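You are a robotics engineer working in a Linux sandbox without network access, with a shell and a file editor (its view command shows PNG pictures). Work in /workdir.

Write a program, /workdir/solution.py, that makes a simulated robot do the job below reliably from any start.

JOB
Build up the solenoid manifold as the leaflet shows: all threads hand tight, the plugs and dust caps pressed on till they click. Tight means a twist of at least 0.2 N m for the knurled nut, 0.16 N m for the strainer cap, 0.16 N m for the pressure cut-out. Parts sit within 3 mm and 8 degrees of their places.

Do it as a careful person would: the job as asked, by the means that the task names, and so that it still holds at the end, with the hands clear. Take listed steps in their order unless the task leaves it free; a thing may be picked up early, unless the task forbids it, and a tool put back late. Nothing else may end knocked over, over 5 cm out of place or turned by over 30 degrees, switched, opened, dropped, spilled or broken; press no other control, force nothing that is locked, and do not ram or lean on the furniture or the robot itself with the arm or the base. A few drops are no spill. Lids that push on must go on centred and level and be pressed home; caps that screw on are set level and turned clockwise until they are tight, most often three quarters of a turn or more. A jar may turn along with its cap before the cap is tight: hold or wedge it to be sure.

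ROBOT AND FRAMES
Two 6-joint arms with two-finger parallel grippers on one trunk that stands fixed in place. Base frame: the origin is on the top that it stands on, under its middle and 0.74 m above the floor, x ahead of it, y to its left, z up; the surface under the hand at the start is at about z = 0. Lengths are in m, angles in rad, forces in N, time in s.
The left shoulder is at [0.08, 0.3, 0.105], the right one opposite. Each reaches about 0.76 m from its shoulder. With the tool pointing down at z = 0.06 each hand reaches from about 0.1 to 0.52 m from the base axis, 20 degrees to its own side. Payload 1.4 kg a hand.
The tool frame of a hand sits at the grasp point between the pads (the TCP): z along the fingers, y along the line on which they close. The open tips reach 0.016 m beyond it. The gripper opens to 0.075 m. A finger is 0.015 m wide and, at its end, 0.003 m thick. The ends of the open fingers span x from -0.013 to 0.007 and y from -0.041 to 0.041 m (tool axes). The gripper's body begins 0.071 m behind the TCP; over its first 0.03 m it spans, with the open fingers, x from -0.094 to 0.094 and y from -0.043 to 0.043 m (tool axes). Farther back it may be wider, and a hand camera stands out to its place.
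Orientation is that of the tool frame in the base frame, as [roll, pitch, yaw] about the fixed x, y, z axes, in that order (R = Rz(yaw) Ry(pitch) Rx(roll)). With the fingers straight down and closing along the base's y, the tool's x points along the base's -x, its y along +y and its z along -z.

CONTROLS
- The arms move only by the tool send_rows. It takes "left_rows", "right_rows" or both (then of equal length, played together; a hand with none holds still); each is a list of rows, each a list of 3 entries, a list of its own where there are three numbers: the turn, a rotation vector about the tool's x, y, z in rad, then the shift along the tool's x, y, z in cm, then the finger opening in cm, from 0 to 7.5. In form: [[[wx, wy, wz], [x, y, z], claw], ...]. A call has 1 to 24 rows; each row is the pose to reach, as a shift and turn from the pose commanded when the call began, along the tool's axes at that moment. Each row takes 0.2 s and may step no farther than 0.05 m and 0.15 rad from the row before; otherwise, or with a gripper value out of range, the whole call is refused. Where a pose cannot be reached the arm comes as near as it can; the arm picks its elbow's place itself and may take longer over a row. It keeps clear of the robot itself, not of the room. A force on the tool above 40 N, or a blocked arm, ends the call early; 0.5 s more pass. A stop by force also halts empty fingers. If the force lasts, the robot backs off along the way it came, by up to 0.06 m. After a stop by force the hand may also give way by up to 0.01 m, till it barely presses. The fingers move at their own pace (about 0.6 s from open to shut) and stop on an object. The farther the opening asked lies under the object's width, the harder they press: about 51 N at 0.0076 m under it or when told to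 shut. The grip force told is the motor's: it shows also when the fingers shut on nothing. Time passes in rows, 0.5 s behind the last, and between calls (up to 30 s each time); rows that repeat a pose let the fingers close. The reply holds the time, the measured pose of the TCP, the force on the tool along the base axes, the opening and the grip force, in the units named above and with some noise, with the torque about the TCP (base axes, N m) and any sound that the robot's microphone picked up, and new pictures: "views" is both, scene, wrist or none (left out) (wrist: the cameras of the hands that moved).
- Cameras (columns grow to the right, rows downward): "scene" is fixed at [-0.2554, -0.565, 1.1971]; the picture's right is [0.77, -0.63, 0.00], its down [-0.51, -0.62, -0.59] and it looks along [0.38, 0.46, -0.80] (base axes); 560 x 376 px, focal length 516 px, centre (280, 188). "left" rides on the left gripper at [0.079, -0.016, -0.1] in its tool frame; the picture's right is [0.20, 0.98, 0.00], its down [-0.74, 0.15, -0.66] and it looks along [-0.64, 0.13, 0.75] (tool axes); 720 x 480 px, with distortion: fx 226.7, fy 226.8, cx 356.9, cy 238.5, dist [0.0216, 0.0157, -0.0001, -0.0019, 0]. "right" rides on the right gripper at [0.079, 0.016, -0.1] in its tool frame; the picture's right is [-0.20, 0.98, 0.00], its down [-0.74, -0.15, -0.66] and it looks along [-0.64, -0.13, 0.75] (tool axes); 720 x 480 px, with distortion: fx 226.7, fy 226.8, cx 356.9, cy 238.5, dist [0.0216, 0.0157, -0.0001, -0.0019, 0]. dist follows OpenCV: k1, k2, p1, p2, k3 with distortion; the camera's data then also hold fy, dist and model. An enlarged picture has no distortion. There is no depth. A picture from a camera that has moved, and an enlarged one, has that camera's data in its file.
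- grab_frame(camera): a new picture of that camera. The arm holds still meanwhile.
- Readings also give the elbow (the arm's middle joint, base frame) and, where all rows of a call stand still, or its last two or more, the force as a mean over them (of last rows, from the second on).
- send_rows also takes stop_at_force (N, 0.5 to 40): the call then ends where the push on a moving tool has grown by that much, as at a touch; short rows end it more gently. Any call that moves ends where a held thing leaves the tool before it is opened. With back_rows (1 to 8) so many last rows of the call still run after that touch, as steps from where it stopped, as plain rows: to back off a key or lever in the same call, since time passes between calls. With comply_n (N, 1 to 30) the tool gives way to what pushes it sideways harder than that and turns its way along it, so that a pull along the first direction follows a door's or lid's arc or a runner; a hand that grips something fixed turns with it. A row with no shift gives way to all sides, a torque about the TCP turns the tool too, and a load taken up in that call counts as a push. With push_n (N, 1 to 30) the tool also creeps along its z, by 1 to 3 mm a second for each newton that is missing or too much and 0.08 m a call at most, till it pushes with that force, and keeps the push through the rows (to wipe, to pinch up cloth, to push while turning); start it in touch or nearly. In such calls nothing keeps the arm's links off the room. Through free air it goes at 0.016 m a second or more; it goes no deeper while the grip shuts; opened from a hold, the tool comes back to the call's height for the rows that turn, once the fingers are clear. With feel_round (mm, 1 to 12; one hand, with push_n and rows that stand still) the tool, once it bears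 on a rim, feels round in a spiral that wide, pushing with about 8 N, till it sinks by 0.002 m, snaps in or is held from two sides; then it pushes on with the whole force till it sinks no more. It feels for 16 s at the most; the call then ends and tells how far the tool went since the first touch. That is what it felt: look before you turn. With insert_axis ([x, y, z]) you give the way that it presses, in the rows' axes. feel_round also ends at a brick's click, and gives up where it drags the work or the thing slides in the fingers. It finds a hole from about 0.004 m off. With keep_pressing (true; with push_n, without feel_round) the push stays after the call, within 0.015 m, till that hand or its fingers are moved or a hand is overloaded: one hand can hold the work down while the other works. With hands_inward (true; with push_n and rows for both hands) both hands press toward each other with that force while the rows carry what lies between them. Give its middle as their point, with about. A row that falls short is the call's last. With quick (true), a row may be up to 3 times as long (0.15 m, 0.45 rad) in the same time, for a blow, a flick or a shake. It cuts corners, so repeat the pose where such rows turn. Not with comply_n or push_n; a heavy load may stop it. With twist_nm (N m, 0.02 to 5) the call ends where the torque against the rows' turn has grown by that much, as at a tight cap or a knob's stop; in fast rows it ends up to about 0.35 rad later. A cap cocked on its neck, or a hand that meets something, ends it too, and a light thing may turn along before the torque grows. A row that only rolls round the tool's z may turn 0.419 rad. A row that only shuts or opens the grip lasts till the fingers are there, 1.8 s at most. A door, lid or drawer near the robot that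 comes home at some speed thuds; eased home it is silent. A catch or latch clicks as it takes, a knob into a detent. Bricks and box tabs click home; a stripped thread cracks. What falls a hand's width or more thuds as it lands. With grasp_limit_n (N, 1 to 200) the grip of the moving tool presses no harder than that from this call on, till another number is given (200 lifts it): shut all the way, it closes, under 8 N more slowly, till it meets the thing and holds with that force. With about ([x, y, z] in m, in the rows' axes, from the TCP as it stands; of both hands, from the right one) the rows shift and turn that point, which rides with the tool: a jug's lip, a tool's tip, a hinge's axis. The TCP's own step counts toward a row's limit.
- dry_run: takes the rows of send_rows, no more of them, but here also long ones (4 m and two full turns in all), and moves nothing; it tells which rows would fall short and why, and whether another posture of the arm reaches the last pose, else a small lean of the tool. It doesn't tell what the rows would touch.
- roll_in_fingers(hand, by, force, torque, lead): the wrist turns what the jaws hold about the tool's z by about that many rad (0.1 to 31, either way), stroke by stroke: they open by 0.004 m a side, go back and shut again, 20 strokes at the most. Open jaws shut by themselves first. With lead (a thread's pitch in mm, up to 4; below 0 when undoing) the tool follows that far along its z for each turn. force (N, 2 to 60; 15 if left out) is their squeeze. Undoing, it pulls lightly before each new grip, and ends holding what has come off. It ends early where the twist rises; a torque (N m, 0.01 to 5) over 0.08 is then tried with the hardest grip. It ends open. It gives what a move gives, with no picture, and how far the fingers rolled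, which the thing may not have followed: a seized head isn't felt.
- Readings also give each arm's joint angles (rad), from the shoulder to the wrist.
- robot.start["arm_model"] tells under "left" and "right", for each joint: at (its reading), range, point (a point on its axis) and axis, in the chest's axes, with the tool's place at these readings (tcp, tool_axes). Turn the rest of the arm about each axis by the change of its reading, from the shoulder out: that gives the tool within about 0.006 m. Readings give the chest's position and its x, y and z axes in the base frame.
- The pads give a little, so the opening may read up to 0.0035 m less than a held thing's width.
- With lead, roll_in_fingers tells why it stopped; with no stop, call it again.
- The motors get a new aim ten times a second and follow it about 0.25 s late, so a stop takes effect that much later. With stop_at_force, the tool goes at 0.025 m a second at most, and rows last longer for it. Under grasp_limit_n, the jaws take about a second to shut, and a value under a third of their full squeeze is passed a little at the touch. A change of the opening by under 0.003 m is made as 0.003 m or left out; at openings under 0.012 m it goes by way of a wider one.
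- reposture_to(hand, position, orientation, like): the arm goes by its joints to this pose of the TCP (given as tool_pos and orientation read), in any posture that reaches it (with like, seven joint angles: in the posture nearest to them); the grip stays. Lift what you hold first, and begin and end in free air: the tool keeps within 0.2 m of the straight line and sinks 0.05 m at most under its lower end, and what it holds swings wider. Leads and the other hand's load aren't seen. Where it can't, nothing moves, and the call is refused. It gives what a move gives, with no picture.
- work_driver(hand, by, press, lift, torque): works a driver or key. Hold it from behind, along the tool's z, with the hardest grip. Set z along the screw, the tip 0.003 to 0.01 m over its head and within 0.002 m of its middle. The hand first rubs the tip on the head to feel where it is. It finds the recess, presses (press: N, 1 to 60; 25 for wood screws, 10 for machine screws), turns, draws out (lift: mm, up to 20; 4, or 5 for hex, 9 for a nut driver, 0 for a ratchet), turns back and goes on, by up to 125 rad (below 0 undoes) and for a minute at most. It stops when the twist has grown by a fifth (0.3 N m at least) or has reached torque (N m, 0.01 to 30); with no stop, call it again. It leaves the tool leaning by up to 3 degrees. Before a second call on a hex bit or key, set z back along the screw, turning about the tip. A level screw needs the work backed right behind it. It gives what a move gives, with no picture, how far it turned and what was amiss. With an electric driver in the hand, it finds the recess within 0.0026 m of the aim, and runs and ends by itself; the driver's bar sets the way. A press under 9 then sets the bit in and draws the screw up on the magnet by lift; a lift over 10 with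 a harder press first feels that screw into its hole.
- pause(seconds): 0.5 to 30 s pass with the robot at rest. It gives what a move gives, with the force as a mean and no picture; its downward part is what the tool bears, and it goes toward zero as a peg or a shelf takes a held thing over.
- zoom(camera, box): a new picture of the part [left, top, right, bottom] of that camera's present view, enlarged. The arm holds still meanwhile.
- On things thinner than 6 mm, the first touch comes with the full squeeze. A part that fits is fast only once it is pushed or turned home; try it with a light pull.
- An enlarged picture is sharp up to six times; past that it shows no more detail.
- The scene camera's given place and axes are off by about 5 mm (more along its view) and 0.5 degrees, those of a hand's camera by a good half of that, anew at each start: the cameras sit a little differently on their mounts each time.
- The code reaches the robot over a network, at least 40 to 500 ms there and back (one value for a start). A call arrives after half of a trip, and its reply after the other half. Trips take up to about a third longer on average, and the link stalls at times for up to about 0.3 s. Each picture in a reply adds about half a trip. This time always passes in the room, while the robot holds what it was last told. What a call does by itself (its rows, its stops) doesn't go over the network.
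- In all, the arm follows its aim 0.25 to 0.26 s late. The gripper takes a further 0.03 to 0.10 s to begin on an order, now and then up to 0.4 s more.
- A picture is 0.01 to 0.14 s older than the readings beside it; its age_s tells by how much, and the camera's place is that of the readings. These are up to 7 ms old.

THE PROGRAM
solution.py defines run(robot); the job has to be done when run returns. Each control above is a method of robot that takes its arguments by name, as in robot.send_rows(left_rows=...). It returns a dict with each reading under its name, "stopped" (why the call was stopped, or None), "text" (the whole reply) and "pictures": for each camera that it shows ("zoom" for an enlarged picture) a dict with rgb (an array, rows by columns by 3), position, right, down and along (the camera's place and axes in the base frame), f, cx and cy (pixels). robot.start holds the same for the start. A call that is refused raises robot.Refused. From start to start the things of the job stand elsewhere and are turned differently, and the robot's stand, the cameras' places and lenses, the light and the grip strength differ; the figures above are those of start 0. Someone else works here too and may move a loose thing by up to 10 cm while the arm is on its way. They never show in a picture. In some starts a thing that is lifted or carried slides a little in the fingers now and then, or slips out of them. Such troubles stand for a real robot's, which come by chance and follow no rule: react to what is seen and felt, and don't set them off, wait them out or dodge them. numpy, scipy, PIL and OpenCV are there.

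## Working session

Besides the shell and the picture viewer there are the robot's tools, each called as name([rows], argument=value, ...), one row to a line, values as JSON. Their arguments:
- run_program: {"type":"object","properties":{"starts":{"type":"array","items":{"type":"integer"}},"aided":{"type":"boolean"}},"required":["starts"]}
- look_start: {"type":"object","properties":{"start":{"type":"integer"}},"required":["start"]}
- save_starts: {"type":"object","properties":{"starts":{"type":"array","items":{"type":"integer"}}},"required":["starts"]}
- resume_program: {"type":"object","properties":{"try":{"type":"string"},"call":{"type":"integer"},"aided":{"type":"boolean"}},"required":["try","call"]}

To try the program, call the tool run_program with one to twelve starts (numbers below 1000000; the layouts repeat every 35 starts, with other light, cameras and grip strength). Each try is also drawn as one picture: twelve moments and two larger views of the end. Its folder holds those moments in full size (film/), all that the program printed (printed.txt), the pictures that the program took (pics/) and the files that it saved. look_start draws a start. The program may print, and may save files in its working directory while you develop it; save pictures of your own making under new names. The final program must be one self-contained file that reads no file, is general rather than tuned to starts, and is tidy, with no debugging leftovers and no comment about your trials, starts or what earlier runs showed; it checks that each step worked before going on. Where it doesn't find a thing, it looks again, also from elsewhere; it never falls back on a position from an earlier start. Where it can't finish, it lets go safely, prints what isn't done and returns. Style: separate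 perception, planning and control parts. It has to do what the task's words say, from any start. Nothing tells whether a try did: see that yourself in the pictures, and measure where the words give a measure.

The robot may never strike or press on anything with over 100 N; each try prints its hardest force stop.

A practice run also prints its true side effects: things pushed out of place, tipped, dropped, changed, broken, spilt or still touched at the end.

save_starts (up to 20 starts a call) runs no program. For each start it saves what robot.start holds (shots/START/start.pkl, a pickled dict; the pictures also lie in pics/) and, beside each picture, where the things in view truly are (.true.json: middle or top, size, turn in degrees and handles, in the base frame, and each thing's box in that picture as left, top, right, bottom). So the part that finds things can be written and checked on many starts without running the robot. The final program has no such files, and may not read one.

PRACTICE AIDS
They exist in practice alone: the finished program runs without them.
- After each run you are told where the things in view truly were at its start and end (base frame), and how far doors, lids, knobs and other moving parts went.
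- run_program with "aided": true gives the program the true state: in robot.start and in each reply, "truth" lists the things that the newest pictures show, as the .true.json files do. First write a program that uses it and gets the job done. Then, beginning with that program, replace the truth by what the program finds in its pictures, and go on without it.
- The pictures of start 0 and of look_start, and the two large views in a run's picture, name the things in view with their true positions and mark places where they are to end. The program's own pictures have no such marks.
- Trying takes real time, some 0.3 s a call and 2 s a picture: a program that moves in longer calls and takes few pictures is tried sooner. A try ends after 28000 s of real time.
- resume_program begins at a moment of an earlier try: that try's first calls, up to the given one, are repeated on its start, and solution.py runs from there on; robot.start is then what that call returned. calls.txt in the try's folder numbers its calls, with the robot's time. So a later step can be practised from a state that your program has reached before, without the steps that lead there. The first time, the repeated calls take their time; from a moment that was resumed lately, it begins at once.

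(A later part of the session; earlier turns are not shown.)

```bash
cd /workdir && cat src/j_job.py
```

```text
# =====================================================================================================================
# The job: looking round, handling the parts, and the order of work
# =====================================================================================================================


class Scout:
    """Takes the cameras to where they see what is needed."""

    NEAR, FAR = (0.06, 0.09, 0.12), (0.14, 0.18, 0.22)

    def __init__(self, robot, world):
        self.robot, self.world, self.eyes = robot, world, Eyes(robot, world)
        self.finder, self.arms = Finder(self.eyes), {}
        self.arms.update({side: Arm(robot, world, side, self.arms) for side in SIDES})

    def park(self, *sides):
        for side in sides:
            if np.abs(self.arms[side].joints - PARKED).max() > 0.1:
                self.arms[side].travel(PARKED)

    def arm(self, side):
        """An arm to work with, once the other is out of its way."""
        self.park(other_side(side))
        return self.arms[side]

    def look_with(self, side, point, distances, near, without=None):
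        """Brings an empty hand's camera to where it sees a point; tells whether there is such a place."""
        for joints in itertools.islice(viewpoints(self.world, side, point, distances, near, without), 4):
            with contextlib.suppress(Trouble):
                self.arm(side).travel(joints, WIDEST)
                return True
        return False

    def look_at(self, point, distances, without=None, span=None, roll=0.0):
        """A picture of a point, or None, from the nearer hand that can get there; roll asks for another side."""
        for side in sorted(SIDES, key=lambda side: np.linalg.norm(point[:2] - self.world.models[side].chain.base)):
            near = self.arms[side].joints.copy()
            near[5] -= np.copysign(roll, near[5])
            if self.look_with(side, point, distances, near, without):
                return self.eyes.take(side, point if span else None, span)
        return None

    def prepare(self):
        """Finds the manifold and the leaflet, learns the arms' errors from them, and looks for the parts."""
        world, eyes = self.world, self.eyes
        for view in self.overviews():
            if eyes.find_manifold(view):
                eyes.find_leaflet(view, 0.85)
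                break
        else:
            raise Trouble("the manifold is not to be found")
        self.park(*SIDES)
        for least in (0.75, 0.5):
            eyes.find_leaflet(eyes.take("scene"), least)
        eyes.measure_thing(eyes.take("scene", world.frame(world.manifold)[:3, 3], 0.5), world.manifold)
        for side in SIDES:
            self.calibrate(side)
        self.search(lambda: not world.missing())

    def overviews(self):
        yield self.eyes.adopt("scene", self.robot.start["pictures"]["scene"])
        self.park(*SIDES)
        yield self.eyes.take("scene")
        for side in SIDES:
            self.arm(side).travel(FOLDED - [0, 0.1, 0.3, 0, 0, 0])
            yield self.eyes.take(side)

    def calibrate(self, side):
        world, eyes = self.world, self.eyes
        for x, distances, roll in ((0, (0.2, 0.25, 0.3), 0), (-0.06, (0.1, 0.15, 0.2, 0.3), 1.2),
                                   (0.06, (0.1, 0.15, 0.2, 0.3), -1.2)):
            point = apply(world.frame(world.manifold), (x, 0, 0.04))
            near = np.r_[self.arms[side].joints[0], FOLDED[1:5], roll]
            if self.look_with(side, point, distances, near, world.manifold):
                view = eyes.take(side)
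                eyes.measure_fingers(view)
                eyes.measure_thing(view, world.manifold, retries=10)

    def search(self, content, thorough=False):
        """Looks for the missing parts from one place after another, until content() says that it may stop."""
        self.search_seats()
        sweeps = self.sweeps(thorough)
        while not content() and (sweep := next(sweeps, None)):
            self.finder.detect(list(filter(None, sweep[0])), perched=sweep[1])

    def sweeps(self, thorough):
        """Views of where parts were last, of the whole bench, of what is hidden or in doubt, and of all from near."""
        world, finder = self.world, self.finder
        places = [part.last_place for part in world.missing() if part.last_place is not None]
        centre = places[-1] if places else world.frame(world.manifold)[:3, 3]
        finder.restart()
        for place in places:
            yield [self.look_at(place, self.FAR)], False
        self.park(*SIDES)
        yield self.eyes.tiles("scene", 3), False
        for spot in itertools.islice(finder.spots(centre), 16):
            yield [self.look_at(spot, self.FAR)], False
        for place in finder.doubtful_places()[:4]:
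            yield [self.look_at(place, self.NEAR)], True
        if thorough:
            for part in world.loose(centre):
                world.lose(part)
            finder.restart()
            for spot in itertools.islice(finder.spots(centre), 60):
                yield [self.look_at(spot, self.NEAR)], True

    def inspect(self, part, hold=None):
        """Measures a loose part and its neighbours from close by, if it can with the hand that is to take it."""
        world, middle = self.world, self.world.middle(part)
        if hold and self.look_with(hold.side, middle, self.NEAR, self.arms[hold.side].joints_for(hold.tool)[0], part):
            view = self.eyes.take(hold.side, middle, 0.2)
        else:
            view = self.look_at(middle, self.NEAR + self.FAR, part, 0.2)
        if view and not self.finder.confirm(view, part):
            raise Trouble(f"the {part.kind.name} is not where it was")
        for other in world.loose(middle, 0.08) if view else ():
            if other is not part:
                self.finder.check(view, other)
        if view and world.missing():
            self.finder.detect([view])

    def sight_held(self, side, part, step):
        """Measures how a part sits in the hand, and how it lies to a step's seat; tells whether it was seen."""
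        world, eyes = self.world, self.eyes
        view = eyes.take(side, world.middle(part), 0.18)
        if step:
            eyes.measure_thing(view, world.manifold)
            for coil in COIL_STEPS:
                if world.mounted(coil) and (coil is step.base or coil.place == step.place):
                    eyes.measure_thing(view, world.mounted(coil))
        return self.finder.confirm_held(view, part)

    def seat_views(self, part, side=None):
        """Pictures of a part on its seat: from where a hand is, if one is named, and then from other sides."""
        middle = self.world.middle(part)
        if side:
            yield self.eyes.take(side, middle, 0.2)
        for rise in (10 * MM, 30 * MM):
            if view := self.look_at(middle + rise * Z, self.NEAR, part, 0.2, roll=1.5):
                yield view

    def looks_seated(self, side, part):
        """Whether a part that was just put on is as low as it should be; one that is not there is trouble."""
        world, absent = self.world, False
        for view in self.seat_views(part, side):
            if self.finder.confirm_mounted(view, part):
                doubt = np.sqrt(world.belief.spread(world.belief.pose(part))[2, 2])
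                return world.belief.values[part][2, 3] < (part.step.seat + 2.5) * MM + 2 * doubt
            absent |= self.finder.absent(view, part)
        if absent:
            world.lose(part)
            raise Trouble(f"the {part.kind.name} did not stay on its seat")
        return True

    def search_seat(self, part, step):
        """Looks whether a missing part has stayed behind on a step's seat."""
        self.world.mount(part, step, 4 * MM)
        if not any(self.finder.confirm_mounted(view, part) and self.finder.presence(view, part) > 0.2
                   for view in self.seat_views(part)):
            part.parent = part.step = None

    def search_seats(self):
        """Looks for the parts that went missing over a free seat."""
        world = self.world
        for part, step in itertools.product(world.missing(), STEPS):
            if (part.kind is step.kind and part.last_place is not None and not world.mounted(step)
                    and np.linalg.norm(world.seat(step, 0)[:3, 3] - part.last_place) < 0.02):
                self.search_seat(part, step)

    def review(self):
        """Looks over the finished manifold; an outer part that is plainly gone counts as missing."""
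        world = self.world
        for x in (HOUSING, 0, NIPPLE):
            view = self.look_at(apply(world.frame(world.manifold), np.array([x, 0, 120]) * MM), self.NEAR, span=0.3)
            if view and self.eyes.measure_thing(view, world.manifold):
                for part in world.parts:
                    if part.step and part.step.method != "slide":
                        self.finder.check(view, part)
        self.search_seats()


class Handler:
    """Moves parts about, one grasp, carry or set-down at a time, and plans anew after each."""

    def __init__(self, scout):
        self.scout, self.world, self.eyes, self.arms = scout, scout.world, scout.eyes, scout.arms
        self.failed_holds = []

    @contextlib.contextmanager
    def trying(self, hold):
        """The arm for a hold, which is noted if it leads to trouble."""
        try:
            yield self.scout.arm(hold.side)
        except Trouble:
            self.failed_holds.append(hold)
            raise

    def next_hold(self, part, step):
        holds = Router(self.world, part, self.failed_holds).plan(step)
        if not holds and self.failed_holds:
            holds = Router(self.world, part).plan(step)
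        if not holds:
            if step:
                self.make_room(part, step)
            raise Trouble(f"no hand can get at the {part.kind.name} and bring it to its place")
        return holds[0]

    def bring(self, part, step):
        """Makes one move toward a step's seat or, with no step, a free place; gives the hold once the part is there."""
        hold = self.next_hold(part, step)
        if part.parent == "bench":
            self.scout.inspect(part, hold)
            hold = self.next_hold(part, step)
        if part.parent not in SIDES:
            stays = part.step and part.step.method != "slide"
            self.grasp(part, hold)
            if not stays:
                self.arms[hold.side].rise(HOVER)
                return None
        elif not self.carry(part, hold):
            return None
        elif not hold.station.step:
            self.set_down(part, hold)
        return hold if hold.station.step is step else None

    def grasp(self, part, hold):
        """Comes down on a part, with a last look from just over it, and grips it."""
        world = self.world
        lift = max(hold.station.frame[2, 3] + hold.station.lift - world.frame(part)[2, 3], 15 * MM)

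        def aim(height):
            frame = hold.station.frame if hold.station.step else world.frame(part)
            way = world.middle(part) - apply(frame, part.shape.middle) + height * Z
            return shifted(frame @ hold.spin @ hold.grasp.frame, way)

        with self.trying(hold) as arm:
            top = apply(world.frame(part), part.kind.hull.corners)[:, 2].max()
            clear = np.clip(top + 7 * MM - apply(aim(0), TIP * Z)[2], 15 * MM, lift)
            arm.travel(arm.joints_for(aim(lift))[0], hold.opening)
            for height in (lift, clear):
                planned = world.middle(part)
                self.scout.finder.check(self.eyes.take(arm.side, planned, 0.17), part)
                if part.parent is None or np.linalg.norm(world.middle(part) - planned) > 6 * MM:
                    raise Trouble(f"the {part.kind.name} has moved")
                arm.settle(aim(clear), 1.5 * MM, tries=2)
            try:
                arm.settle(aim(3 * MM), 1.5 * MM, 0.008, 1)
                if arm.tool[2, 3] > aim(7 * MM)[2, 3]:
                    raise Trouble(f"the fingers do not get down beside the {part.kind.name}")
                arm.settle(aim(0), 0.7 * MM, 0.004, 2)
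                arm.grip(part.kind.squeeze)
                if not arm.holds(hold.grasp.width):
                    raise Trouble(f"the {part.kind.name} was not gripped well")
            except Trouble:
                arm.release(hold.opening)
                arm.rise(lift)
                raise
            world.attach(part, hold)

    def carry(self, part, hold):
        """Takes a held part to over a station; tells whether it still sits in the hand as planned."""
        world, step = self.world, hold.station.step
        with self.trying(hold) as arm:
            arm.travel(arm.joints_for(shifted(hold.tool, hold.station.lift * Z))[0])
            if step:
                self.eyes.measure_thing(self.eyes.take(arm.side), world.manifold, retries=4)
                if step.base and world.mounted(step.base):
                    world.mount(world.mounted(step.base), step.base, 1 * MM)
            if not self.scout.sight_held(arm.side, part, step) and step and len(self.failed_holds) < 2:
                raise Trouble(f"the {part.kind.name} is not to be seen in the hand")
        return world.sits_as(part, hold.grasp)

    def set_down(self, part, hold):
        frame = hold.station.frame
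        tool = frame @ hold.spin @ inv(self.world.belief.values[part])
        with self.trying(hold) as arm:
            arm.settle(shifted(tool, 6 * MM * Z), 1.2 * MM, 0.008, 2)
            if arm.tool[2, 3] > tool[2, 3] + 11 * MM:
                arm.rise(HOVER)
                raise Trouble(f"something lies where the {part.kind.name} was to go")
            arm.glide(shifted(tool, -2 * MM * Z), 0.003)
            arm.release(hold.opening)
            frame = shifted(frame, -self.scout.finder.hovering(part.kind, frame) * Z)
            self.world.put(part, "bench", frame, resting_spread(frame, part.kind, 3 * MM, 5 * DEG))
            arm.rise(HOVER)

    def fit_on(self, part, hold):
        """Puts a held part on its seat, fastens it and lets go; tells whether it felt or sounded home."""
        step = hold.station.step
        with self.trying(hold) as arm:
            seating = Seating(arm, part, hold)
            fresh = seating.height > step.mouth + 3
            try:
                if fresh:
                    seating.hover(6, 1 * MM)
                    self.scout.sight_held(arm.side, part, step)
                    seating.hover(3, 0.5 * MM)
                    seating.lower(max(step.mouth - 4, step.rest))
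                    self.scout.sight_held(arm.side, part, step)
                    if not seating.entered():
                        raise Trouble(f"the {part.kind.name} has shifted between the fingers")
                seating.bring_down()
            except Trouble:
                arm.rise(max(step.mouth + 10 - seating.height, 5) * MM)
                raise
            try:
                home = step.method != "slide" and (seating.screw(fresh) if step.method == "screw" else seating.press())
            finally:
                seating.leave()
            return home or (step.method == "press" and seating.poke())

    def take_stock(self):
        """Notices a part that has left a hand, and looks for what has newly gone missing."""
        world = self.world
        for side, arm in self.arms.items():
            if part := world.held(side):
                arm.grip(part.kind.squeeze)
                if arm.holds(part.grasp.width):
                    return
                world.lose(part)
        long_gone = sum(part.last_place is None for part in world.missing())
        if len(world.missing()) > long_gone:
            self.scout.search(lambda: len(world.missing()) <= long_gone)
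            for part in world.missing():
                part.last_place = None

    def clear(self, part):
        """Takes a part to a free place on the bench."""
        for _ in range(6):
            with contextlib.suppress(Trouble):
                self.take_stock()
                if part.parent is None or self.bring(part, None):
                    return

    def empty_hands(self):
        for part in filter(None, map(self.world.held, SIDES)):
            self.clear(part)

    def make_room(self, part, step):
        """For a part that cannot be brought to its seat: looks closer, then moves away what lies next to either."""
        world = self.world
        self.empty_hands()
        if part.parent == "bench":
            self.scout.inspect(part)
        if part.parent and not Router(world, part).plan(step):
            for other in world.loose(world.middle(part), 0.1) + world.loose(world.seat(step, 0)[:3, 3], 0.1):
                if other is not part and Router(world, other).best_hold(0):
                    self.clear(other)
                    break

    def clear_ahead(self, step):
        """Moves away loose parts near a step's seat that the parts which go on before them would wall in."""
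        world = self.world
        for part in world.loose(world.seat(step, 0)[:3, 3], 0.11):
            last = max(number for number, other in enumerate(STEPS) if other.kind is part.kind)
            coming = [Body(other.kind.hull, world.seat(other, other.seat))
                      for other in STEPS[:last] if not world.mounted(other)]
            if part.parent == "bench" and coming:
                now, later = Router(world, part).pick_up(), Router(world, part, extra=coming).best_hold(0)
                if now and (not later or later.cost > now.cost + 1):
                    self.clear(part)


class Job:
    """Takes the steps in their order, makes sure of each, and makes good what goes wrong."""

    MOVES, FITTINGS = 24, 4  # The most moves, good and bad, that one part gets, and the most tries at fastening it.

    def __init__(self, robot):
        self.world = World(robot.start)
        self.scout = Scout(robot, self.world)
        self.handler, self.unconfirmed = Handler(self.scout), []

    def build(self):
        self.scout.prepare()
        for _ in range(2):
            for step in STEPS:
                if not self.world.mounted(step) and not self.do(step):
                    self.unconfirmed.append(step)
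            self.scout.review()
            if all(map(self.world.mounted, STEPS)):
                break

    def do(self, step):
        """Puts one part on; tells whether it is known to be home."""
        handler, part, felt, troubles = self.handler, None, [], []
        handler.failed_holds = []
        handler.clear_ahead(step)
        for _ in range(self.MOVES):
            part = self.choose(step, part)
            try:
                if step.method == "slide" and part.step is step and self.scout.looks_seated(None, part):
                    return True
                if hold := handler.bring(part, step):
                    felt.append(handler.fit_on(part, hold))
                    seated = self.scout.looks_seated(hold.side, part)
                    if seated + sum(felt) >= (1 if step.method == "slide" else 2):
                        return True
                    if len(felt) >= self.FITTINGS:
                        break
            except Trouble as trouble:
                troubles.append(trouble)
                felt = felt if self.world.mounted(step) else []
                if len(troubles) % 2 == 0:
                    handler.empty_hands()
        if not self.world.mounted(step):
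            raise troubles[-1] if troubles else Trouble(f"the {step.kind.name} did not reach its seat")
        return False

    def choose(self, step, last):
        """The part to go on with: one that is in a hand, on the seat or last handled, else the nearest of its kind."""
        world = self.world

        def stock():
            parts = [*map(world.held, SIDES), world.mounted(step), last, *world.loose(world.seat(step, 0)[:3, 3])]
            return [part for part in parts if part and part.parent and part.kind is step.kind]

        with contextlib.suppress(Trouble):
            self.handler.take_stock()
        if any(part and part.kind is not step.kind for part in map(world.held, SIDES)):
            raise Trouble("a part cannot be put down")
        if last and not last.parent:
            self.scout.search_seat(last, step)
        if not stock():
            self.scout.search(stock, thorough=True)
        if not stock():
            raise Trouble(f"no {step.kind.name} is to be found")
        return stock()[0]

    def finish(self):
        """Puts down what is still held, takes the hands away and tells what is not done."""
        self.handler.empty_hands()
        for side, arm in self.scout.arms.items():
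            with contextlib.suppress(Trouble):
                if part := self.world.held(side):
                    arm.release(WIDEST)
                    self.world.lose(part)
                self.scout.park(side)
        for number, step in enumerate(STEPS, 1):
            if not self.world.mounted(step):
                print(f"Not done: part {number}, the {step.kind.name}.")
            elif step in self.unconfirmed:
                print(f"Not known to be home: part {number}, the {step.kind.name}.")


def run(robot):
    job = Job(robot)
    try:
        job.build()
    except Trouble as trouble:
        print(f"Gave up: {trouble}.")
    finally:
        job.finish()
```

```bash
cd /workdir && cat src/i_control.py
```

```text
# =====================================================================================================================
# Control: moving one arm, and the moves that put a part on its seat
# =====================================================================================================================


class Trouble(Exception):
    """Something went otherwise than planned."""


class Stopped(Trouble):
    """The robot ended a move early."""


class Arm:
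    """Moves an arm in true poses. Its commands lead the readings by what friction and weight hold the joints back."""

    MOST_LEAD = 0.025
    STIFFNESS = np.array([80, 90, 90, 10, 10, 10])  # N m per radian that a joint lags behind its command.
    FULL_GRIP = 50

    def __init__(self, robot, world, side, arms):
        self.robot, self.world, self.side, self.arms, self.model = robot, world, side, arms, world.models[side]
        self.command, self.lead, self.opening = self.joints, np.zeros(6), WIDEST
        self.doubt, self.clicked, self.reply = 0.0, False, robot.start

    @property
    def joints(self):
        return self.world.joints[self.side]

    @property
    def tool(self):
        return self.model.tool(self.joints).frame

    @property
    def gap(self):
        return self.world.gaps[self.side]

    def reading(self, name):
        return self.reply[f"{self.side}_{name}"]

    def joints_for(self, tools):
        joints, room = self.model.inverse(np.reshape(tools, (-1, 4, 4)))
        if room.min() < 0.003:
            raise Trouble("a pose is out of reach")
        return joints

    def send(self, commands, **options):
        """Plays rows of joint commands."""
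        chain = self.model.chain
        commands = np.clip(commands, chain.limits[:, 0] + 0.004, chain.limits[:, 1] - 0.004)
        for rows in np.array_split(commands, 1 + (len(commands) - 1) // 24):
            entries = [[rotvec(step).tolist(), (100 * step[:3, 3]).tolist(), 100 * float(self.opening)]
                       for step in inv(chain.forward(self.command)) @ chain.forward(rows)]
            try:
                self.reply = reply = self.robot.send_rows(**{self.side + "_rows": entries}, **options)
            except self.robot.Refused as refusal:
                raise Trouble(f"a move was refused: {refusal}") from refusal
            if reply["stopped"]:  # A stop also sets the idle arm's command to where that arm was.
                idle = self.arms[other_side(self.side)]
                idle.command, idle.doubt = idle.joints, 0.0
            self.world.read(reply)
            self.command = rows[-1]
            self.clicked |= any(sound in str(reply.get("heard")) for sound in ("snap", "click"))
            if reply["stopped"] or "out of reach" in reply["text"]:
                self.command, self.lead, self.doubt = self.joints, np.zeros(6), 1.0
                raise Stopped(reply["stopped"] or "the arm fell short")

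    def reckon(self):
        """After a stop the command is not known; in free air it lies close to the reading."""
        lag = self.joints - self.command
        share = max(self.doubt, 0.5 * (np.abs(lag).max() > self.MOST_LEAD))
        self.command, self.doubt = self.command + share * lag, share / (1 + share)

    def rows_along(self, postures, paces):
        """Picks rows from close postures so that each step is allowed and moves the hand by about its pace (m)."""
        tools = self.model.chain.forward(postures)
        shifts = np.linalg.norm(np.diff(tools[:, :3, 3], axis=0), axis=1)
        turns = Rotation.from_matrix(tools[1:, :3, :3] @ tools[:-1, :3, :3].transpose(0, 2, 1)).magnitude()
        swings = np.abs(np.diff(postures, axis=0)).max(1)
        efforts = np.max([shifts / 0.042, turns / 0.13, (shifts + 0.06 * swings) / paces], axis=0)
        efforts = np.r_[0, np.cumsum(efforts + 1e-9)]
        marks = np.linspace(0, efforts[-1], 2 + int(efforts[-1]))[1:]
        return np.array([np.interp(marks, efforts, column) for column in postures.T]).T

    def travel(self, goal, opening=None):
        """Goes to a posture along a free path, the slower the nearer it comes to anything or to its end."""
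        space = Space(self.world, self.side, self.gap if opening is None else max(self.gap, opening))
        path = space.route(self.joints, goal)
        if path is None:
            raise Trouble("there is no free way")
        postures, marks = space.along(path, 0.004)
        room = np.minimum(np.interp(marks, marks[::4], space.clearance(postures[::4])), 0.6 * (marks[-1] - marks))
        postures += np.linspace(self.command - self.joints, np.zeros(6), len(postures))
        self.opening, self.lead = self.opening if opening is None else opening, np.zeros(6)
        self.send(np.r_[self.rows_along(postures, np.clip(1.5 * room[1:], 0.012, 0.07)), [goal]],
                  **({} if opening is None else {"grasp_limit_n": self.FULL_GRIP}))
        self.reckon()

    def follow(self, tools, pace=0.012, rests=2, **options):
        """Moves the command through true poses that lie close together."""
        rows = self.rows_along(np.r_[[self.command], self.joints_for(tools) + self.lead], pace)
        self.send(np.r_[rows, rows[[-1] * rests]], **options)

    def glide(self, tool, pace=0.012, rests=2):
        """Moves the command along a straight line to a true pose."""
        start = self.model.tool(self.command - self.lead).frame
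        way = difference(tool, start)
        self.follow([nudged(start, share * way) for share in np.linspace(0, 1, 12)[1:]], pace, rests)

    def correct(self, tool, within, tries):
        """In free air, makes up for the joints' lag until the tool is at a true pose to within a distance (m)."""
        for left in range(tries, -1, -1):
            self.lead = np.clip(self.command - self.joints, -self.MOST_LEAD, self.MOST_LEAD)
            if not left or np.linalg.norm(difference(tool, self.tool) * [1, 1, 0.4, 0.02, 0.02, 0.01]) < within:
                break
            self.glide(tool, 0.004)

    def settle(self, tool, within, pace=0.012, tries=4):
        self.glide(tool, pace)
        self.correct(tool, within, tries)

    def rise(self, height):
        """Goes straight up by a height, or by as much of it as is in reach."""
        tools = np.array([shifted(self.tool, share * height * Z) for share in np.linspace(0, 1, 9)])
        reached = np.cumprod(self.model.inverse(tools)[1] > 0.005).sum()
        if reached > 1:
            self.glide(tools[reached - 1], rests=1)

    def work_fingers(self, opening, done, **options):
        self.opening = opening
        for _ in range(4):
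            with contextlib.suppress(Stopped):
                self.send(self.command[None], **options)
            if done():
                break

    def grip(self, force):
        def done():
            return self.gap < 2 * MM or self.reading("finger_force") > 0.75 * min(force, 35) - 0.5

        self.work_fingers(0, done, grasp_limit_n=force)

    def release(self, opening):
        self.work_fingers(opening, lambda: self.gap > opening - 1.5 * MM)
        self.reckon()

    def holds(self, width):
        return -6.5 * MM < self.gap - width < 3 * MM

    def push(self, point, force, rocking=0.0):
        """Leans down on a point ever harder, and then rocks to and fro (m), until something clicks; eases off again."""
        jacobian = self.model.chain.jacobian(self.joints + self.model.error(self.joints[None])[0])
        give = jacobian.T @ np.r_[-Z, np.cross(point - self.tool[:3, 3], -Z)] / self.STIFFNESS
        eased, floor = self.command, self.tool[2, 3] - 11 * MM

        def lean(*commands, pace=0.008):
            rows = self.rows_along(Space.along([self.command, *commands], 1 * MM)[0], pace)
            self.send(np.r_[rows, rows[[-1, -1]]])

        with contextlib.suppress(Stopped):
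            for _ in range(7):
                missing = force - self.reading("contact_force")[2]
                if not self.clicked and missing > 2 and self.tool[2, 3] > floor:
                    lean(self.command + min(missing, 10) * give)
            for way in (X, Y) if rocking else ():
                swing = np.linalg.solve(jacobian, np.r_[rocking * way, 0, 0, 0])
                if not self.clicked:
                    lean(self.command + swing, self.command - swing, self.command, pace=0.002)
            lean(eased, pace=0.02)


class Seating:
    """Puts a held part onto its seat. Heights are those of the part's foot over the bench, in millimetres."""

    OVERSHOOT = 3.5  # How far below a height the command goes, so that the lagging arm gets there.
    PUSH = 34  # N with which a part is pressed on at the most.
    TWIST = 0.26  # N m from which on a thread counts as tight.
    RUNNING_GRIP, WRINGING_GRIP = 30, 40  # N; the fingers slip round a part at about 0.01 N m for each.

    def __init__(self, arm, part, hold):
        self.arm, self.world, self.part, self.hold, self.step = arm, arm.world, part, hold, hold.station.step
        arm.clicked = False

    @property
    def in_hand(self):
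        return self.world.belief.values[self.part]

    @property
    def height(self):
        return (self.arm.tool @ self.in_hand)[2, 3] / MM

    @property
    def turn(self):
        """How far clockwise the hand has turned from its hold."""
        return (0.6 - heading((self.arm.tool @ inv(self.tool(0)))[:, 0])) % (2 * np.pi) - 0.6

    def tool(self, height, turn=0.0):
        return self.world.seat(self.step, height) @ self.hold.spin @ pose(turn=-turn * Z) @ inv(self.in_hand)

    def entered(self):
        """Whether the part has gone over the mouth of its seat, rather than been pushed up or aside in the fingers."""
        frame, step = inv(self.world.seat(self.step, 0)) @ self.arm.tool @ self.in_hand, self.step
        return (np.linalg.norm(frame[:2, 3]) < 4.5 * MM and frame[2, 2] > np.cos(15 * DEG)
                and (step.method != "slide" or self.height < step.mouth - 2))

    def hover(self, over, within):
        self.arm.settle(self.tool(self.step.mouth + over), within, 0.004)

    def lower(self, height, stirs=3):
        """Lets the part down to a height, and stirs it in growing circles where it catches."""
        start = max(self.height, height)
        for stage in np.linspace(start, height, 2 + int((start - height) / 14))[1:]:
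            for radius in 1.5 * MM * np.arange(stirs + 1):
                if radius:
                    self.stir(radius)
                self.arm.glide(self.tool(stage - self.OVERSHOOT), 0.003)
                if self.height < stage + 1.8:
                    break
            else:
                raise Trouble(f"the {self.part.kind.name} catches on its seat")

    def bring_down(self):
        """Lowers a part that is over the mouth. Rubber clings while held, so a ring that catches is left to slide."""
        if self.part.kind is RING:
            with contextlib.suppress(Trouble):
                self.hover(-6, 0.5 * MM)
                self.lower(self.step.rest, stirs=1)
        else:
            with contextlib.suppress(Stopped if self.step.method == "slide" else ()):
                self.lower(self.step.rest)

    def stir(self, radius):
        height, twist = self.height - self.OVERSHOOT, 0 if self.part.kind.turned else 4 * DEG
        self.arm.follow([shifted(self.tool(height, twist * np.sin(k * np.pi / 4.75)),
                                 radius * min(1, (1 + k) / 3, (19 - k) / 3) * np.array([np.cos(k), np.sin(k), 0]))
                         for k in range(20)], 0.005)

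    def press(self):
        """Presses the part on as hard as the grip bears; tells whether it clicked."""
        if not self.arm.clicked:
            thin = self.part.kind is not PLUG
            self.arm.grip(self.part.kind.squeeze if thin else 2 * self.arm.FULL_GRIP)
            self.arm.push(self.world.seat(self.step, self.height)[:3, 3], 20 if thin else self.PUSH)
        return self.arm.clicked

    def poke(self):
        """Presses the part, once it is let go, home with the shut finger tips; tells whether it clicked."""
        arm, turn = self.arm, self.arm.tool[:3, :3]
        top = self.world.seat(self.step, self.step.rest)[:3, 3] + self.part.kind.height * Z
        lowest = np.interp(turn[2, 0], [-0.05, 0.05], [FINGER_FRONT, FINGER[0][1]])
        tool = pose(top - turn @ np.array([lowest * MM, 0, TIP]), turn)
        arm.settle(shifted(tool, 7 * MM * Z), 1.5 * MM, tries=2)
        arm.grip(30)
        arm.settle(shifted(tool, 3 * MM * Z), 0.7 * MM, 0.004)
        arm.glide(shifted(tool, -self.OVERSHOOT * MM * Z), 0.003)
        arm.push(top, self.PUSH, 6 * MM)
        arm.rise(15 * MM)
        arm.release(self.hold.opening)
        return arm.clicked

    def screw(self, fresh):
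        """Turns the part in strokes until it resists, and wrings it with a harder grip; tells whether it is tight.

        A fresh part that sits badly in the hand is only started on its thread, so that it can be gripped anew."""
        step, first, turned, wrung = self.step, min(self.height, self.step.rest), 0.0, False
        badly_held = fresh and not self.world.sits_as(self.part, self.part.grasp, 0.6)
        self.arm.grip(self.RUNNING_GRIP)
        while turned < (3 if badly_held else step.turn + 25):
            height = np.interp(turned + self.hold.stroke / 2, [0, step.turn], [first, step.seat])
            if turned:
                self.regrip(height, self.RUNNING_GRIP)
            resisted = self.stroke(height, self.hold.stroke, 0.01, twist_nm=self.TWIST)
            stuck, wrung = wrung and self.turn < 0.3, resisted
            turned += max(self.turn, 0.3) + 2 * resisted
            if resisted:
                # This stroke runs out without a stop, since a stop lets the hand twist back.
                self.regrip(height, self.WRINGING_GRIP)
                if self.stroke(height, min(self.hold.stroke, 0.55), 0.003) or stuck:
                    return True
        return False

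    def stroke(self, height, angle, pace, **options):
        """Turns the part clockwise with a light push; tells whether it resisted with the twist."""
        try:
            self.arm.follow([self.tool(height - 1.5, turn) for turn in np.linspace(0, angle, 24)], pace, **options)
        except Stopped as stop:
            if "torque" not in str(stop):
                raise
            return True
        return self.arm.reading("torque")[2] > self.TWIST

    def regrip(self, height, force):
        self.arm.release(self.hold.opening)
        self.arm.follow([self.tool(height, turn) for turn in np.linspace(max(self.turn, 0), 0, 24)], 0.02)
        self.arm.correct(self.tool(height), 1.2 * MM, 2)
        self.arm.grip(force)
        if not self.arm.holds(self.hold.grasp.width):
            raise Trouble(f"the {self.part.kind.name} is no longer between the fingers")

    def leave(self):
        """Lets go of the part on its seat and draws the hand out."""
        sunk = max(self.step.rest - self.height, 0) * MM
        self.arm.release(self.hold.opening)
        self.world.mount(self.part, self.step, 4 * MM)
        self.arm.rise(self.hold.station.lift + sunk)
```

```bash
cd /workdir && cat src/f_world.py
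```

```text
# =====================================================================================================================
# Perception: what is known of the bench, and how pictures add to it
# =====================================================================================================================

SIDES = ("left", "right")
KINDS = list(dict.fromkeys(step.kind for step in STEPS))


def other_side(side):
    return SIDES[side == "left"]


class Thing:
    """Something with a pose in the belief, relative to its parent: "bench", "manifold", a hand, or None if unknown.

    A part on the manifold knows the step that put it there, and one in a hand the grasp with which it was taken."""

    def __init__(self, shape, kind=None):
        self.shape, self.kind, self.parent = shape, kind, None
        self.last_place = self.step = self.grasp = None


class World:
    """The robot's state and all things, as far as they have been found."""

    def __init__(self, start):
        self.belief = Belief()
        self.models = {side: ArmModel(self.belief, side, start) for side in SIDES}
        self.joints, self.gaps = {}, {}
        self.read(start)
        self.scene_camera = View(start["pictures"]["scene"]).camera
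        self.belief.put("scene", self.scene_camera, spread_of(np.array([5, 5, 10]) * MM, 0.5 * DEG, self.scene_camera))
        self.manifold, self.leaflet = Thing(MANIFOLD), Thing(LEAFLET)
        self.parts = [Thing(step.kind.shape, step.kind) for step in STEPS]

    def read(self, reply):
        for side in SIDES:
            self.joints[side] = self.models[side].chain.joints_at(tool_reading(reply, side))
            self.gaps[side] = reply[side + "_grip_width"]

    def origin(self, parent):
        if parent in SIDES:
            return self.models[parent].tool(self.joints[parent])
        return self.pose(self.manifold) if parent == "manifold" else Uncertain(np.eye(4))

    def pose(self, thing):
        return self.origin(thing.parent) @ self.belief.pose(thing)

    def frame(self, thing):
        return self.pose(thing).frame

    def middle(self, thing):
        return apply(self.frame(thing), thing.shape.middle)

    def put(self, thing, parent, frame, spread, step=None):
        """Says where a thing is, relative to its parent."""
        thing.parent, thing.step = parent, step
        self.belief.put(thing, frame, spread)

    def attach(self, part, hold):
        """Notes that a hand has gripped a part; the pads centre and square it."""
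        deviation = self.origin(hold.side).inverse() @ self.pose(part) @ Uncertain(hold.spin @ hold.grasp.frame)
        free = np.array([1, 0, 1, 0, 1, 0])
        held = Uncertain(nudged(np.eye(4), free * difference(deviation.frame, np.eye(4))),
                         free[:, None] * deviation.slope) @ Uncertain(inv(hold.grasp.frame))
        part.parent, part.step, part.grasp = hold.side, None, hold.grasp
        self.belief.put(part, held.frame, grip_spread(held.frame, 0.7 * MM, 2 * DEG), held.slope)

    def sits_as(self, part, grasp, leeway=1.0):
        """Whether a held part sits in the hand much as a grasp has it."""
        return (separation(self.belief.values[part], inv(grasp.frame)) / (3.5 * MM, 5 * DEG) < leeway).all()

    def mount(self, part, step, doubt, tilt=1):
        """Notes that a part is on a step's seat, with doubts about its height (m) and its tilt (degrees)."""
        spread = spread_of([0.6 * MM, 0.6 * MM, doubt], np.array([tilt, tilt, 0.3 if part.kind.turned else 3]) * DEG,
                           about=4 * MM * Z)
        self.put(part, "manifold", self.seat_on_manifold(step, step.seat), spread, step)

    def lose(self, part):
        part.last_place, part.parent, part.step = self.middle(part) * (1, 1, 0), None, None

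    def held(self, side):
        return next((part for part in self.parts if part.parent == side), None)

    def mounted(self, step):
        return next((part for part in self.parts if part.step is step), None)

    def missing(self):
        return [part for part in self.parts if part.parent is None]

    def loose(self, place, within=np.inf):
        """The parts that lie on the bench within a distance of a place, the nearest first."""
        apart = {part: np.linalg.norm((self.middle(part) - place)[:2]) for part in self.parts if part.parent == "bench"}
        return sorted((part for part in apart if apart[part] < within), key=apart.get)

    def seat_on_manifold(self, step, height):
        """The pose on the manifold of a part that is over its seat with its foot at a height (mm)."""
        base = np.eye(4)
        if step.base and self.mounted(step.base):
            coil = self.belief.values[self.mounted(step.base)]
            base = pose(coil[:3, 3] * (1, 1, 0), heading(coil[:, 0]) * Z)
        elif step.base:
            base = self.seat_on_manifold(step.base, 0)
        return base @ pose(np.array([*step.place, height]) * MM)

    def seat(self, step, height):
        return self.frame(self.manifold) @ self.seat_on_manifold(step, height)

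    def standing(self, without=None):
        """The robot's parts that never move, without one side's pedestal if asked."""
        return [Body(MAST, np.eye(4)), *[Body(FOOT_PLATE, model.foot) for model in self.models.values()],
                *[Body(PEDESTAL, model.foot) for side, model in self.models.items() if side != without]]

    def arm_bodies(self, side, joints=None):
        model = self.models[side]
        links, tools = model.links((self.joints[side] if joints is None else joints)[None])
        return [*[Body(shape, links[0, link]) for link, shape in LIMB_SHAPES.items()], Body(HAND, tools[0]),
                Body(finger_shape(round(self.gaps[side] / MM, 1)), tools[0])]

    def bodies(self, without=None):
        """How everything but the arms looks."""
        bodies = [Body(thing.shape, self.frame(thing)) for thing in (self.manifold, self.leaflet, *self.parts)
                  if thing.parent and thing is not without]
        if self.manifold.parent:
            bodies += [Body(shape, self.frame(self.manifold)) for shape in (HOLDER, BACKGROUND, FLOOR)]
        return bodies + self.standing()

    def hulls(self, side=None, without=None):
        """The room that the parts take up, without what one hand holds."""
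        return [Body(part.kind.hull, self.frame(part)) for part in self.parts
                if part.parent not in (None, side) and part is not without]

    def fixtures(self):
        """The room that the manifold and what stands round it take up."""
        if not self.manifold.parent:
            return [Body(UNEXPLORED, np.eye(4))]
        frame = self.frame(self.manifold)
        leaflet = (Body(LEAFLET_HULL, self.frame(self.leaflet)) if self.leaflet.parent
                   else Body(LEAFLET_ROOM, frame @ LEAFLET_PLACE))
        return [leaflet, *[Body(shape, frame) for shape in (MANIFOLD, HOLDER, BACKGROUND)]]

    def obstacles(self, side, without=None, parked=False):
        """What an arm has to keep clear of, with the other arm where it is or where it parks."""
        return [*self.hulls(side, without), *self.fixtures(), *self.standing(side),
                *self.arm_bodies(other_side(side), PARKED if parked else None)]

    def tool_doubt(self, side):
        """The standard deviation (m) of where a hand is among the things."""
        tool = self.pose(self.manifold).inverse() @ self.origin(side) if self.manifold.parent else self.origin(side)
        return np.sqrt(np.trace(self.belief.spread(tool)[:3, :3]))


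def model_error(view, frame, shape):
    """The covariance of the error that an imperfect model leaves in a fit: mostly along the line of sight."""
    offset = apply(frame, shape.middle) - frame[:3, 3]
    sight = frame[:3, 3] + offset - view.eye
    share, turn = (0.008, 0.8 * DEG) if shape.radius < 0.06 else (0.0015, 0.08 * DEG)
    across = 0.1 * MM + 0.2 / view.scale(view.eye + sight)
    return spread_of([across, across, across + (0.04 if shape.soft else share) * np.linalg.norm(sight)], turn,
                     pose(turn=turn_between(Z, unit(sight))), offset)


def resting_spread(frame, kind, shift=30 * MM, turn=20 * DEG, flat=True):
    """The covariance of the pose of a part that rests on a level surface, or leans on something if not flat."""
    rise, tilt = (0.3 * MM, 0.3 * DEG) if flat else (2 * MM, 14 * DEG)
    turns = [tilt, tilt, turn]
    if kind.turned:
        turns[2 if abs(frame[2, 2]) > 0.7 else 0] = 0.3 * DEG
    return spread_of([shift, shift, rise], turns, pose(turn=heading(frame[:, 2]) * Z), frame[:3, :3] @ kind.hull.middle)


def grip_spread(frame, shift, turn):
    """The covariance of the pose of a part in the hand, which can slide and swivel between the pads."""
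    return spread_of([shift, 0.15 * MM, shift], [0.5 * DEG, turn, 0.5 * DEG], about=TIP / 2 * Z - frame[:3, 3])


def resting_frames(kind, place, rests, pace=15):
    """The poses in which a part can rest at a place."""
    return [pose(place, yaw * DEG * Z) @ rest for rest in rests
            for yaw in ([0] if kind.turned and abs(rest[2, 2]) > 0.99 else range(0, 360, pace))]


class Eyes:
    """Takes pictures and brings what they show into the belief."""

    def __init__(self, robot, world):
        self.robot, self.world, self.belief = robot, world, world.belief
        self.lenses = {name: View(picture) for name, picture in robot.start["pictures"].items()}

    def camera(self, name, joints=None):
        if name == "scene":
            return self.belief.pose("scene")
        return self.world.models[name].camera(self.world.joints[name] if joints is None else joints)

    def take(self, name, point=None, span=None):
        """A picture from a camera: all that it sees, or a span (m) about a point."""
        lens = self.lenses[name]
        lens.camera, centre, size = self.camera(name).frame, lens.size / 2, lens.size * 1.0
        if point is not None:
            size *= np.clip(span * lens.scale(point) / size[0], 1 / 6, 1)
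            centre = np.clip(lens.project(point), size / 2, lens.size - size / 2)
        return self.zoom(name, centre - size / 2, centre + size / 2)

    def tiles(self, name, count):
        """Enlarged pictures, count by count, that cover all that a camera sees."""
        size = self.lenses[name].size / count
        return [self.zoom(name, size * cell, size * cell + size) for cell in itertools.product(range(count), repeat=2)]

    def zoom(self, name, low, high):
        reply = self.robot.zoom(camera=name, box=[round(float(edge), 3) for edge in (*low, *high)])
        return self.adopt(name, reply["pictures"]["zoom"])

    def adopt(self, name, picture):
        view, lens = View(picture), self.lenses[name]
        view.name, view.joints = name, None
        if name == "scene":
            view.aim = inv(self.world.scene_camera) @ view.camera
        else:
            model = self.world.models[name]
            view.joints = self.world.joints[name]
            view.aim = inv(model.chain.forward(view.joints) @ model.mount) @ view.camera
            model.forget(view.joints)
        self.refresh(view)
        view.weigh_wood(self.world.bodies(), lens.wood)
        lens.wood = 0.7 * lens.wood + 0.3 * view.wood
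        lens.white = view.white = np.maximum(lens.white, view.white)
        return view

    def viewpoint(self, view):
        return self.camera(view.name, view.joints) @ Uncertain(view.aim)

    def refresh(self, view):
        view.camera = self.viewpoint(view).frame
        view.robot = [body for side in SIDES for body in self.world.arm_bodies(side)
                      if side != view.name or body.shape not in (HAND, LIMB_SHAPES[4])]
        if view.name in SIDES:
            view.robot.append(Body(PALM, self.world.origin(view.name).frame))

    def expectation(self, view, locate):
        """A function that gives a pose as it would appear if the view's camera were where it is now thought to be."""
        camera = Uncertain(view.camera)
        return lambda: camera @ (self.viewpoint(view).inverse() @ locate())

    def doubt(self, view, thing):
        """How far (m) from its expected place a thing may appear."""
        spread = self.belief.spread(self.expectation(view, lambda: self.world.pose(thing))())
        return 3 * np.sqrt(np.trace(spread[:3, :3]))

    def measure(self, view, shape, locate, others, least, starts=(None,), retries=0):
        """Fits a shape to the view near the pose that locate() gives, and takes that in if it fits well enough."""
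        self.refresh(view)
        predict = self.expectation(view, locate)
        body = Body(shape, predict().frame)
        floor = model_error(view, body.frame, shape)
        spread = self.belief.spread(predict()) + floor
        reach = np.clip(2.5 * np.sqrt(np.trace(spread[:3, :3])) * view.scale(body.middle), 6, 50)
        best = best_fit(view, body, others, spread, reach, least + 0.1, starts, retries)
        step = difference(best.frame, body.frame)
        surprise = step @ np.linalg.solve(spread, step)
        if best.quality < least or best.count < 30 or surprise > 40:
            return False
        soften = np.linalg.inv(np.eye(6) + best.information @ floor)
        self.belief.observe(predict, best.frame, soften @ best.information, soften @ np.linalg.solve(spread, step))
        self.refresh(view)
        return True

    def measure_thing(self, view, thing, least=0.4, **options):
        world = self.world
        return self.measure(view, thing.shape, lambda: world.pose(thing), world.bodies(thing), least, **options)

    def measure_fingers(self, view):
        """Learns how a hand's camera sits from the fingers in its picture."""
        shape, side = finger_shape(round(self.world.gaps[view.name] / MM, 1)), view.name
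        self.refresh(view)
        return self.measure(view, shape, lambda: self.world.origin(side), [], 0.45, retries=5)

    def find_manifold(self, view):
        """Looks for the manifold anywhere that it can stand before the robot."""
        matches = []
        for y in (-0.2, 0, 0.2):
            frames = [pose((0.35, y, 0), yaw * DEG * Z) for yaw in range(-120, -59, 5)]
            if view.inside(view.project(frames[0][:3, 3]), -40):
                matches += match(view, MANIFOLD, frames, self.world.bodies(), 0.13)[:2]
        for found in sorted(matches, key=lambda found: -found.gain)[:3]:
            self.world.put(self.world.manifold, "bench", found.frame, spread_of([0.03, 0.03, 0], [0, 0, 6 * DEG]))
            if self.measure_thing(view, self.world.manifold, 0.45, starts=[None, found.frame], retries=4):
                return True
            self.world.manifold.parent = None
        return False

    def find_leaflet(self, view, least):
        """Looks for the leaflet behind the manifold, unless it has been found; it has to fit with a least quality."""
        world = self.world
        if not world.leaflet.parent:
            world.put(world.leaflet, "manifold", LEAFLET_PLACE, spread_of([0.07, 0.02, 0.004], [DEG, 0, 8 * DEG]))
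            starts = [world.frame(world.leaflet) @ pose((x * MM, y * MM, 0), yaw * DEG * Z)
                      for x, y, yaw in itertools.product(range(-140, 141, 35), (-20, 0, 20), range(-16, 17, 4))]
            if not self.measure_thing(view, world.leaflet, least, starts=starts):
                world.leaflet.parent = None
```

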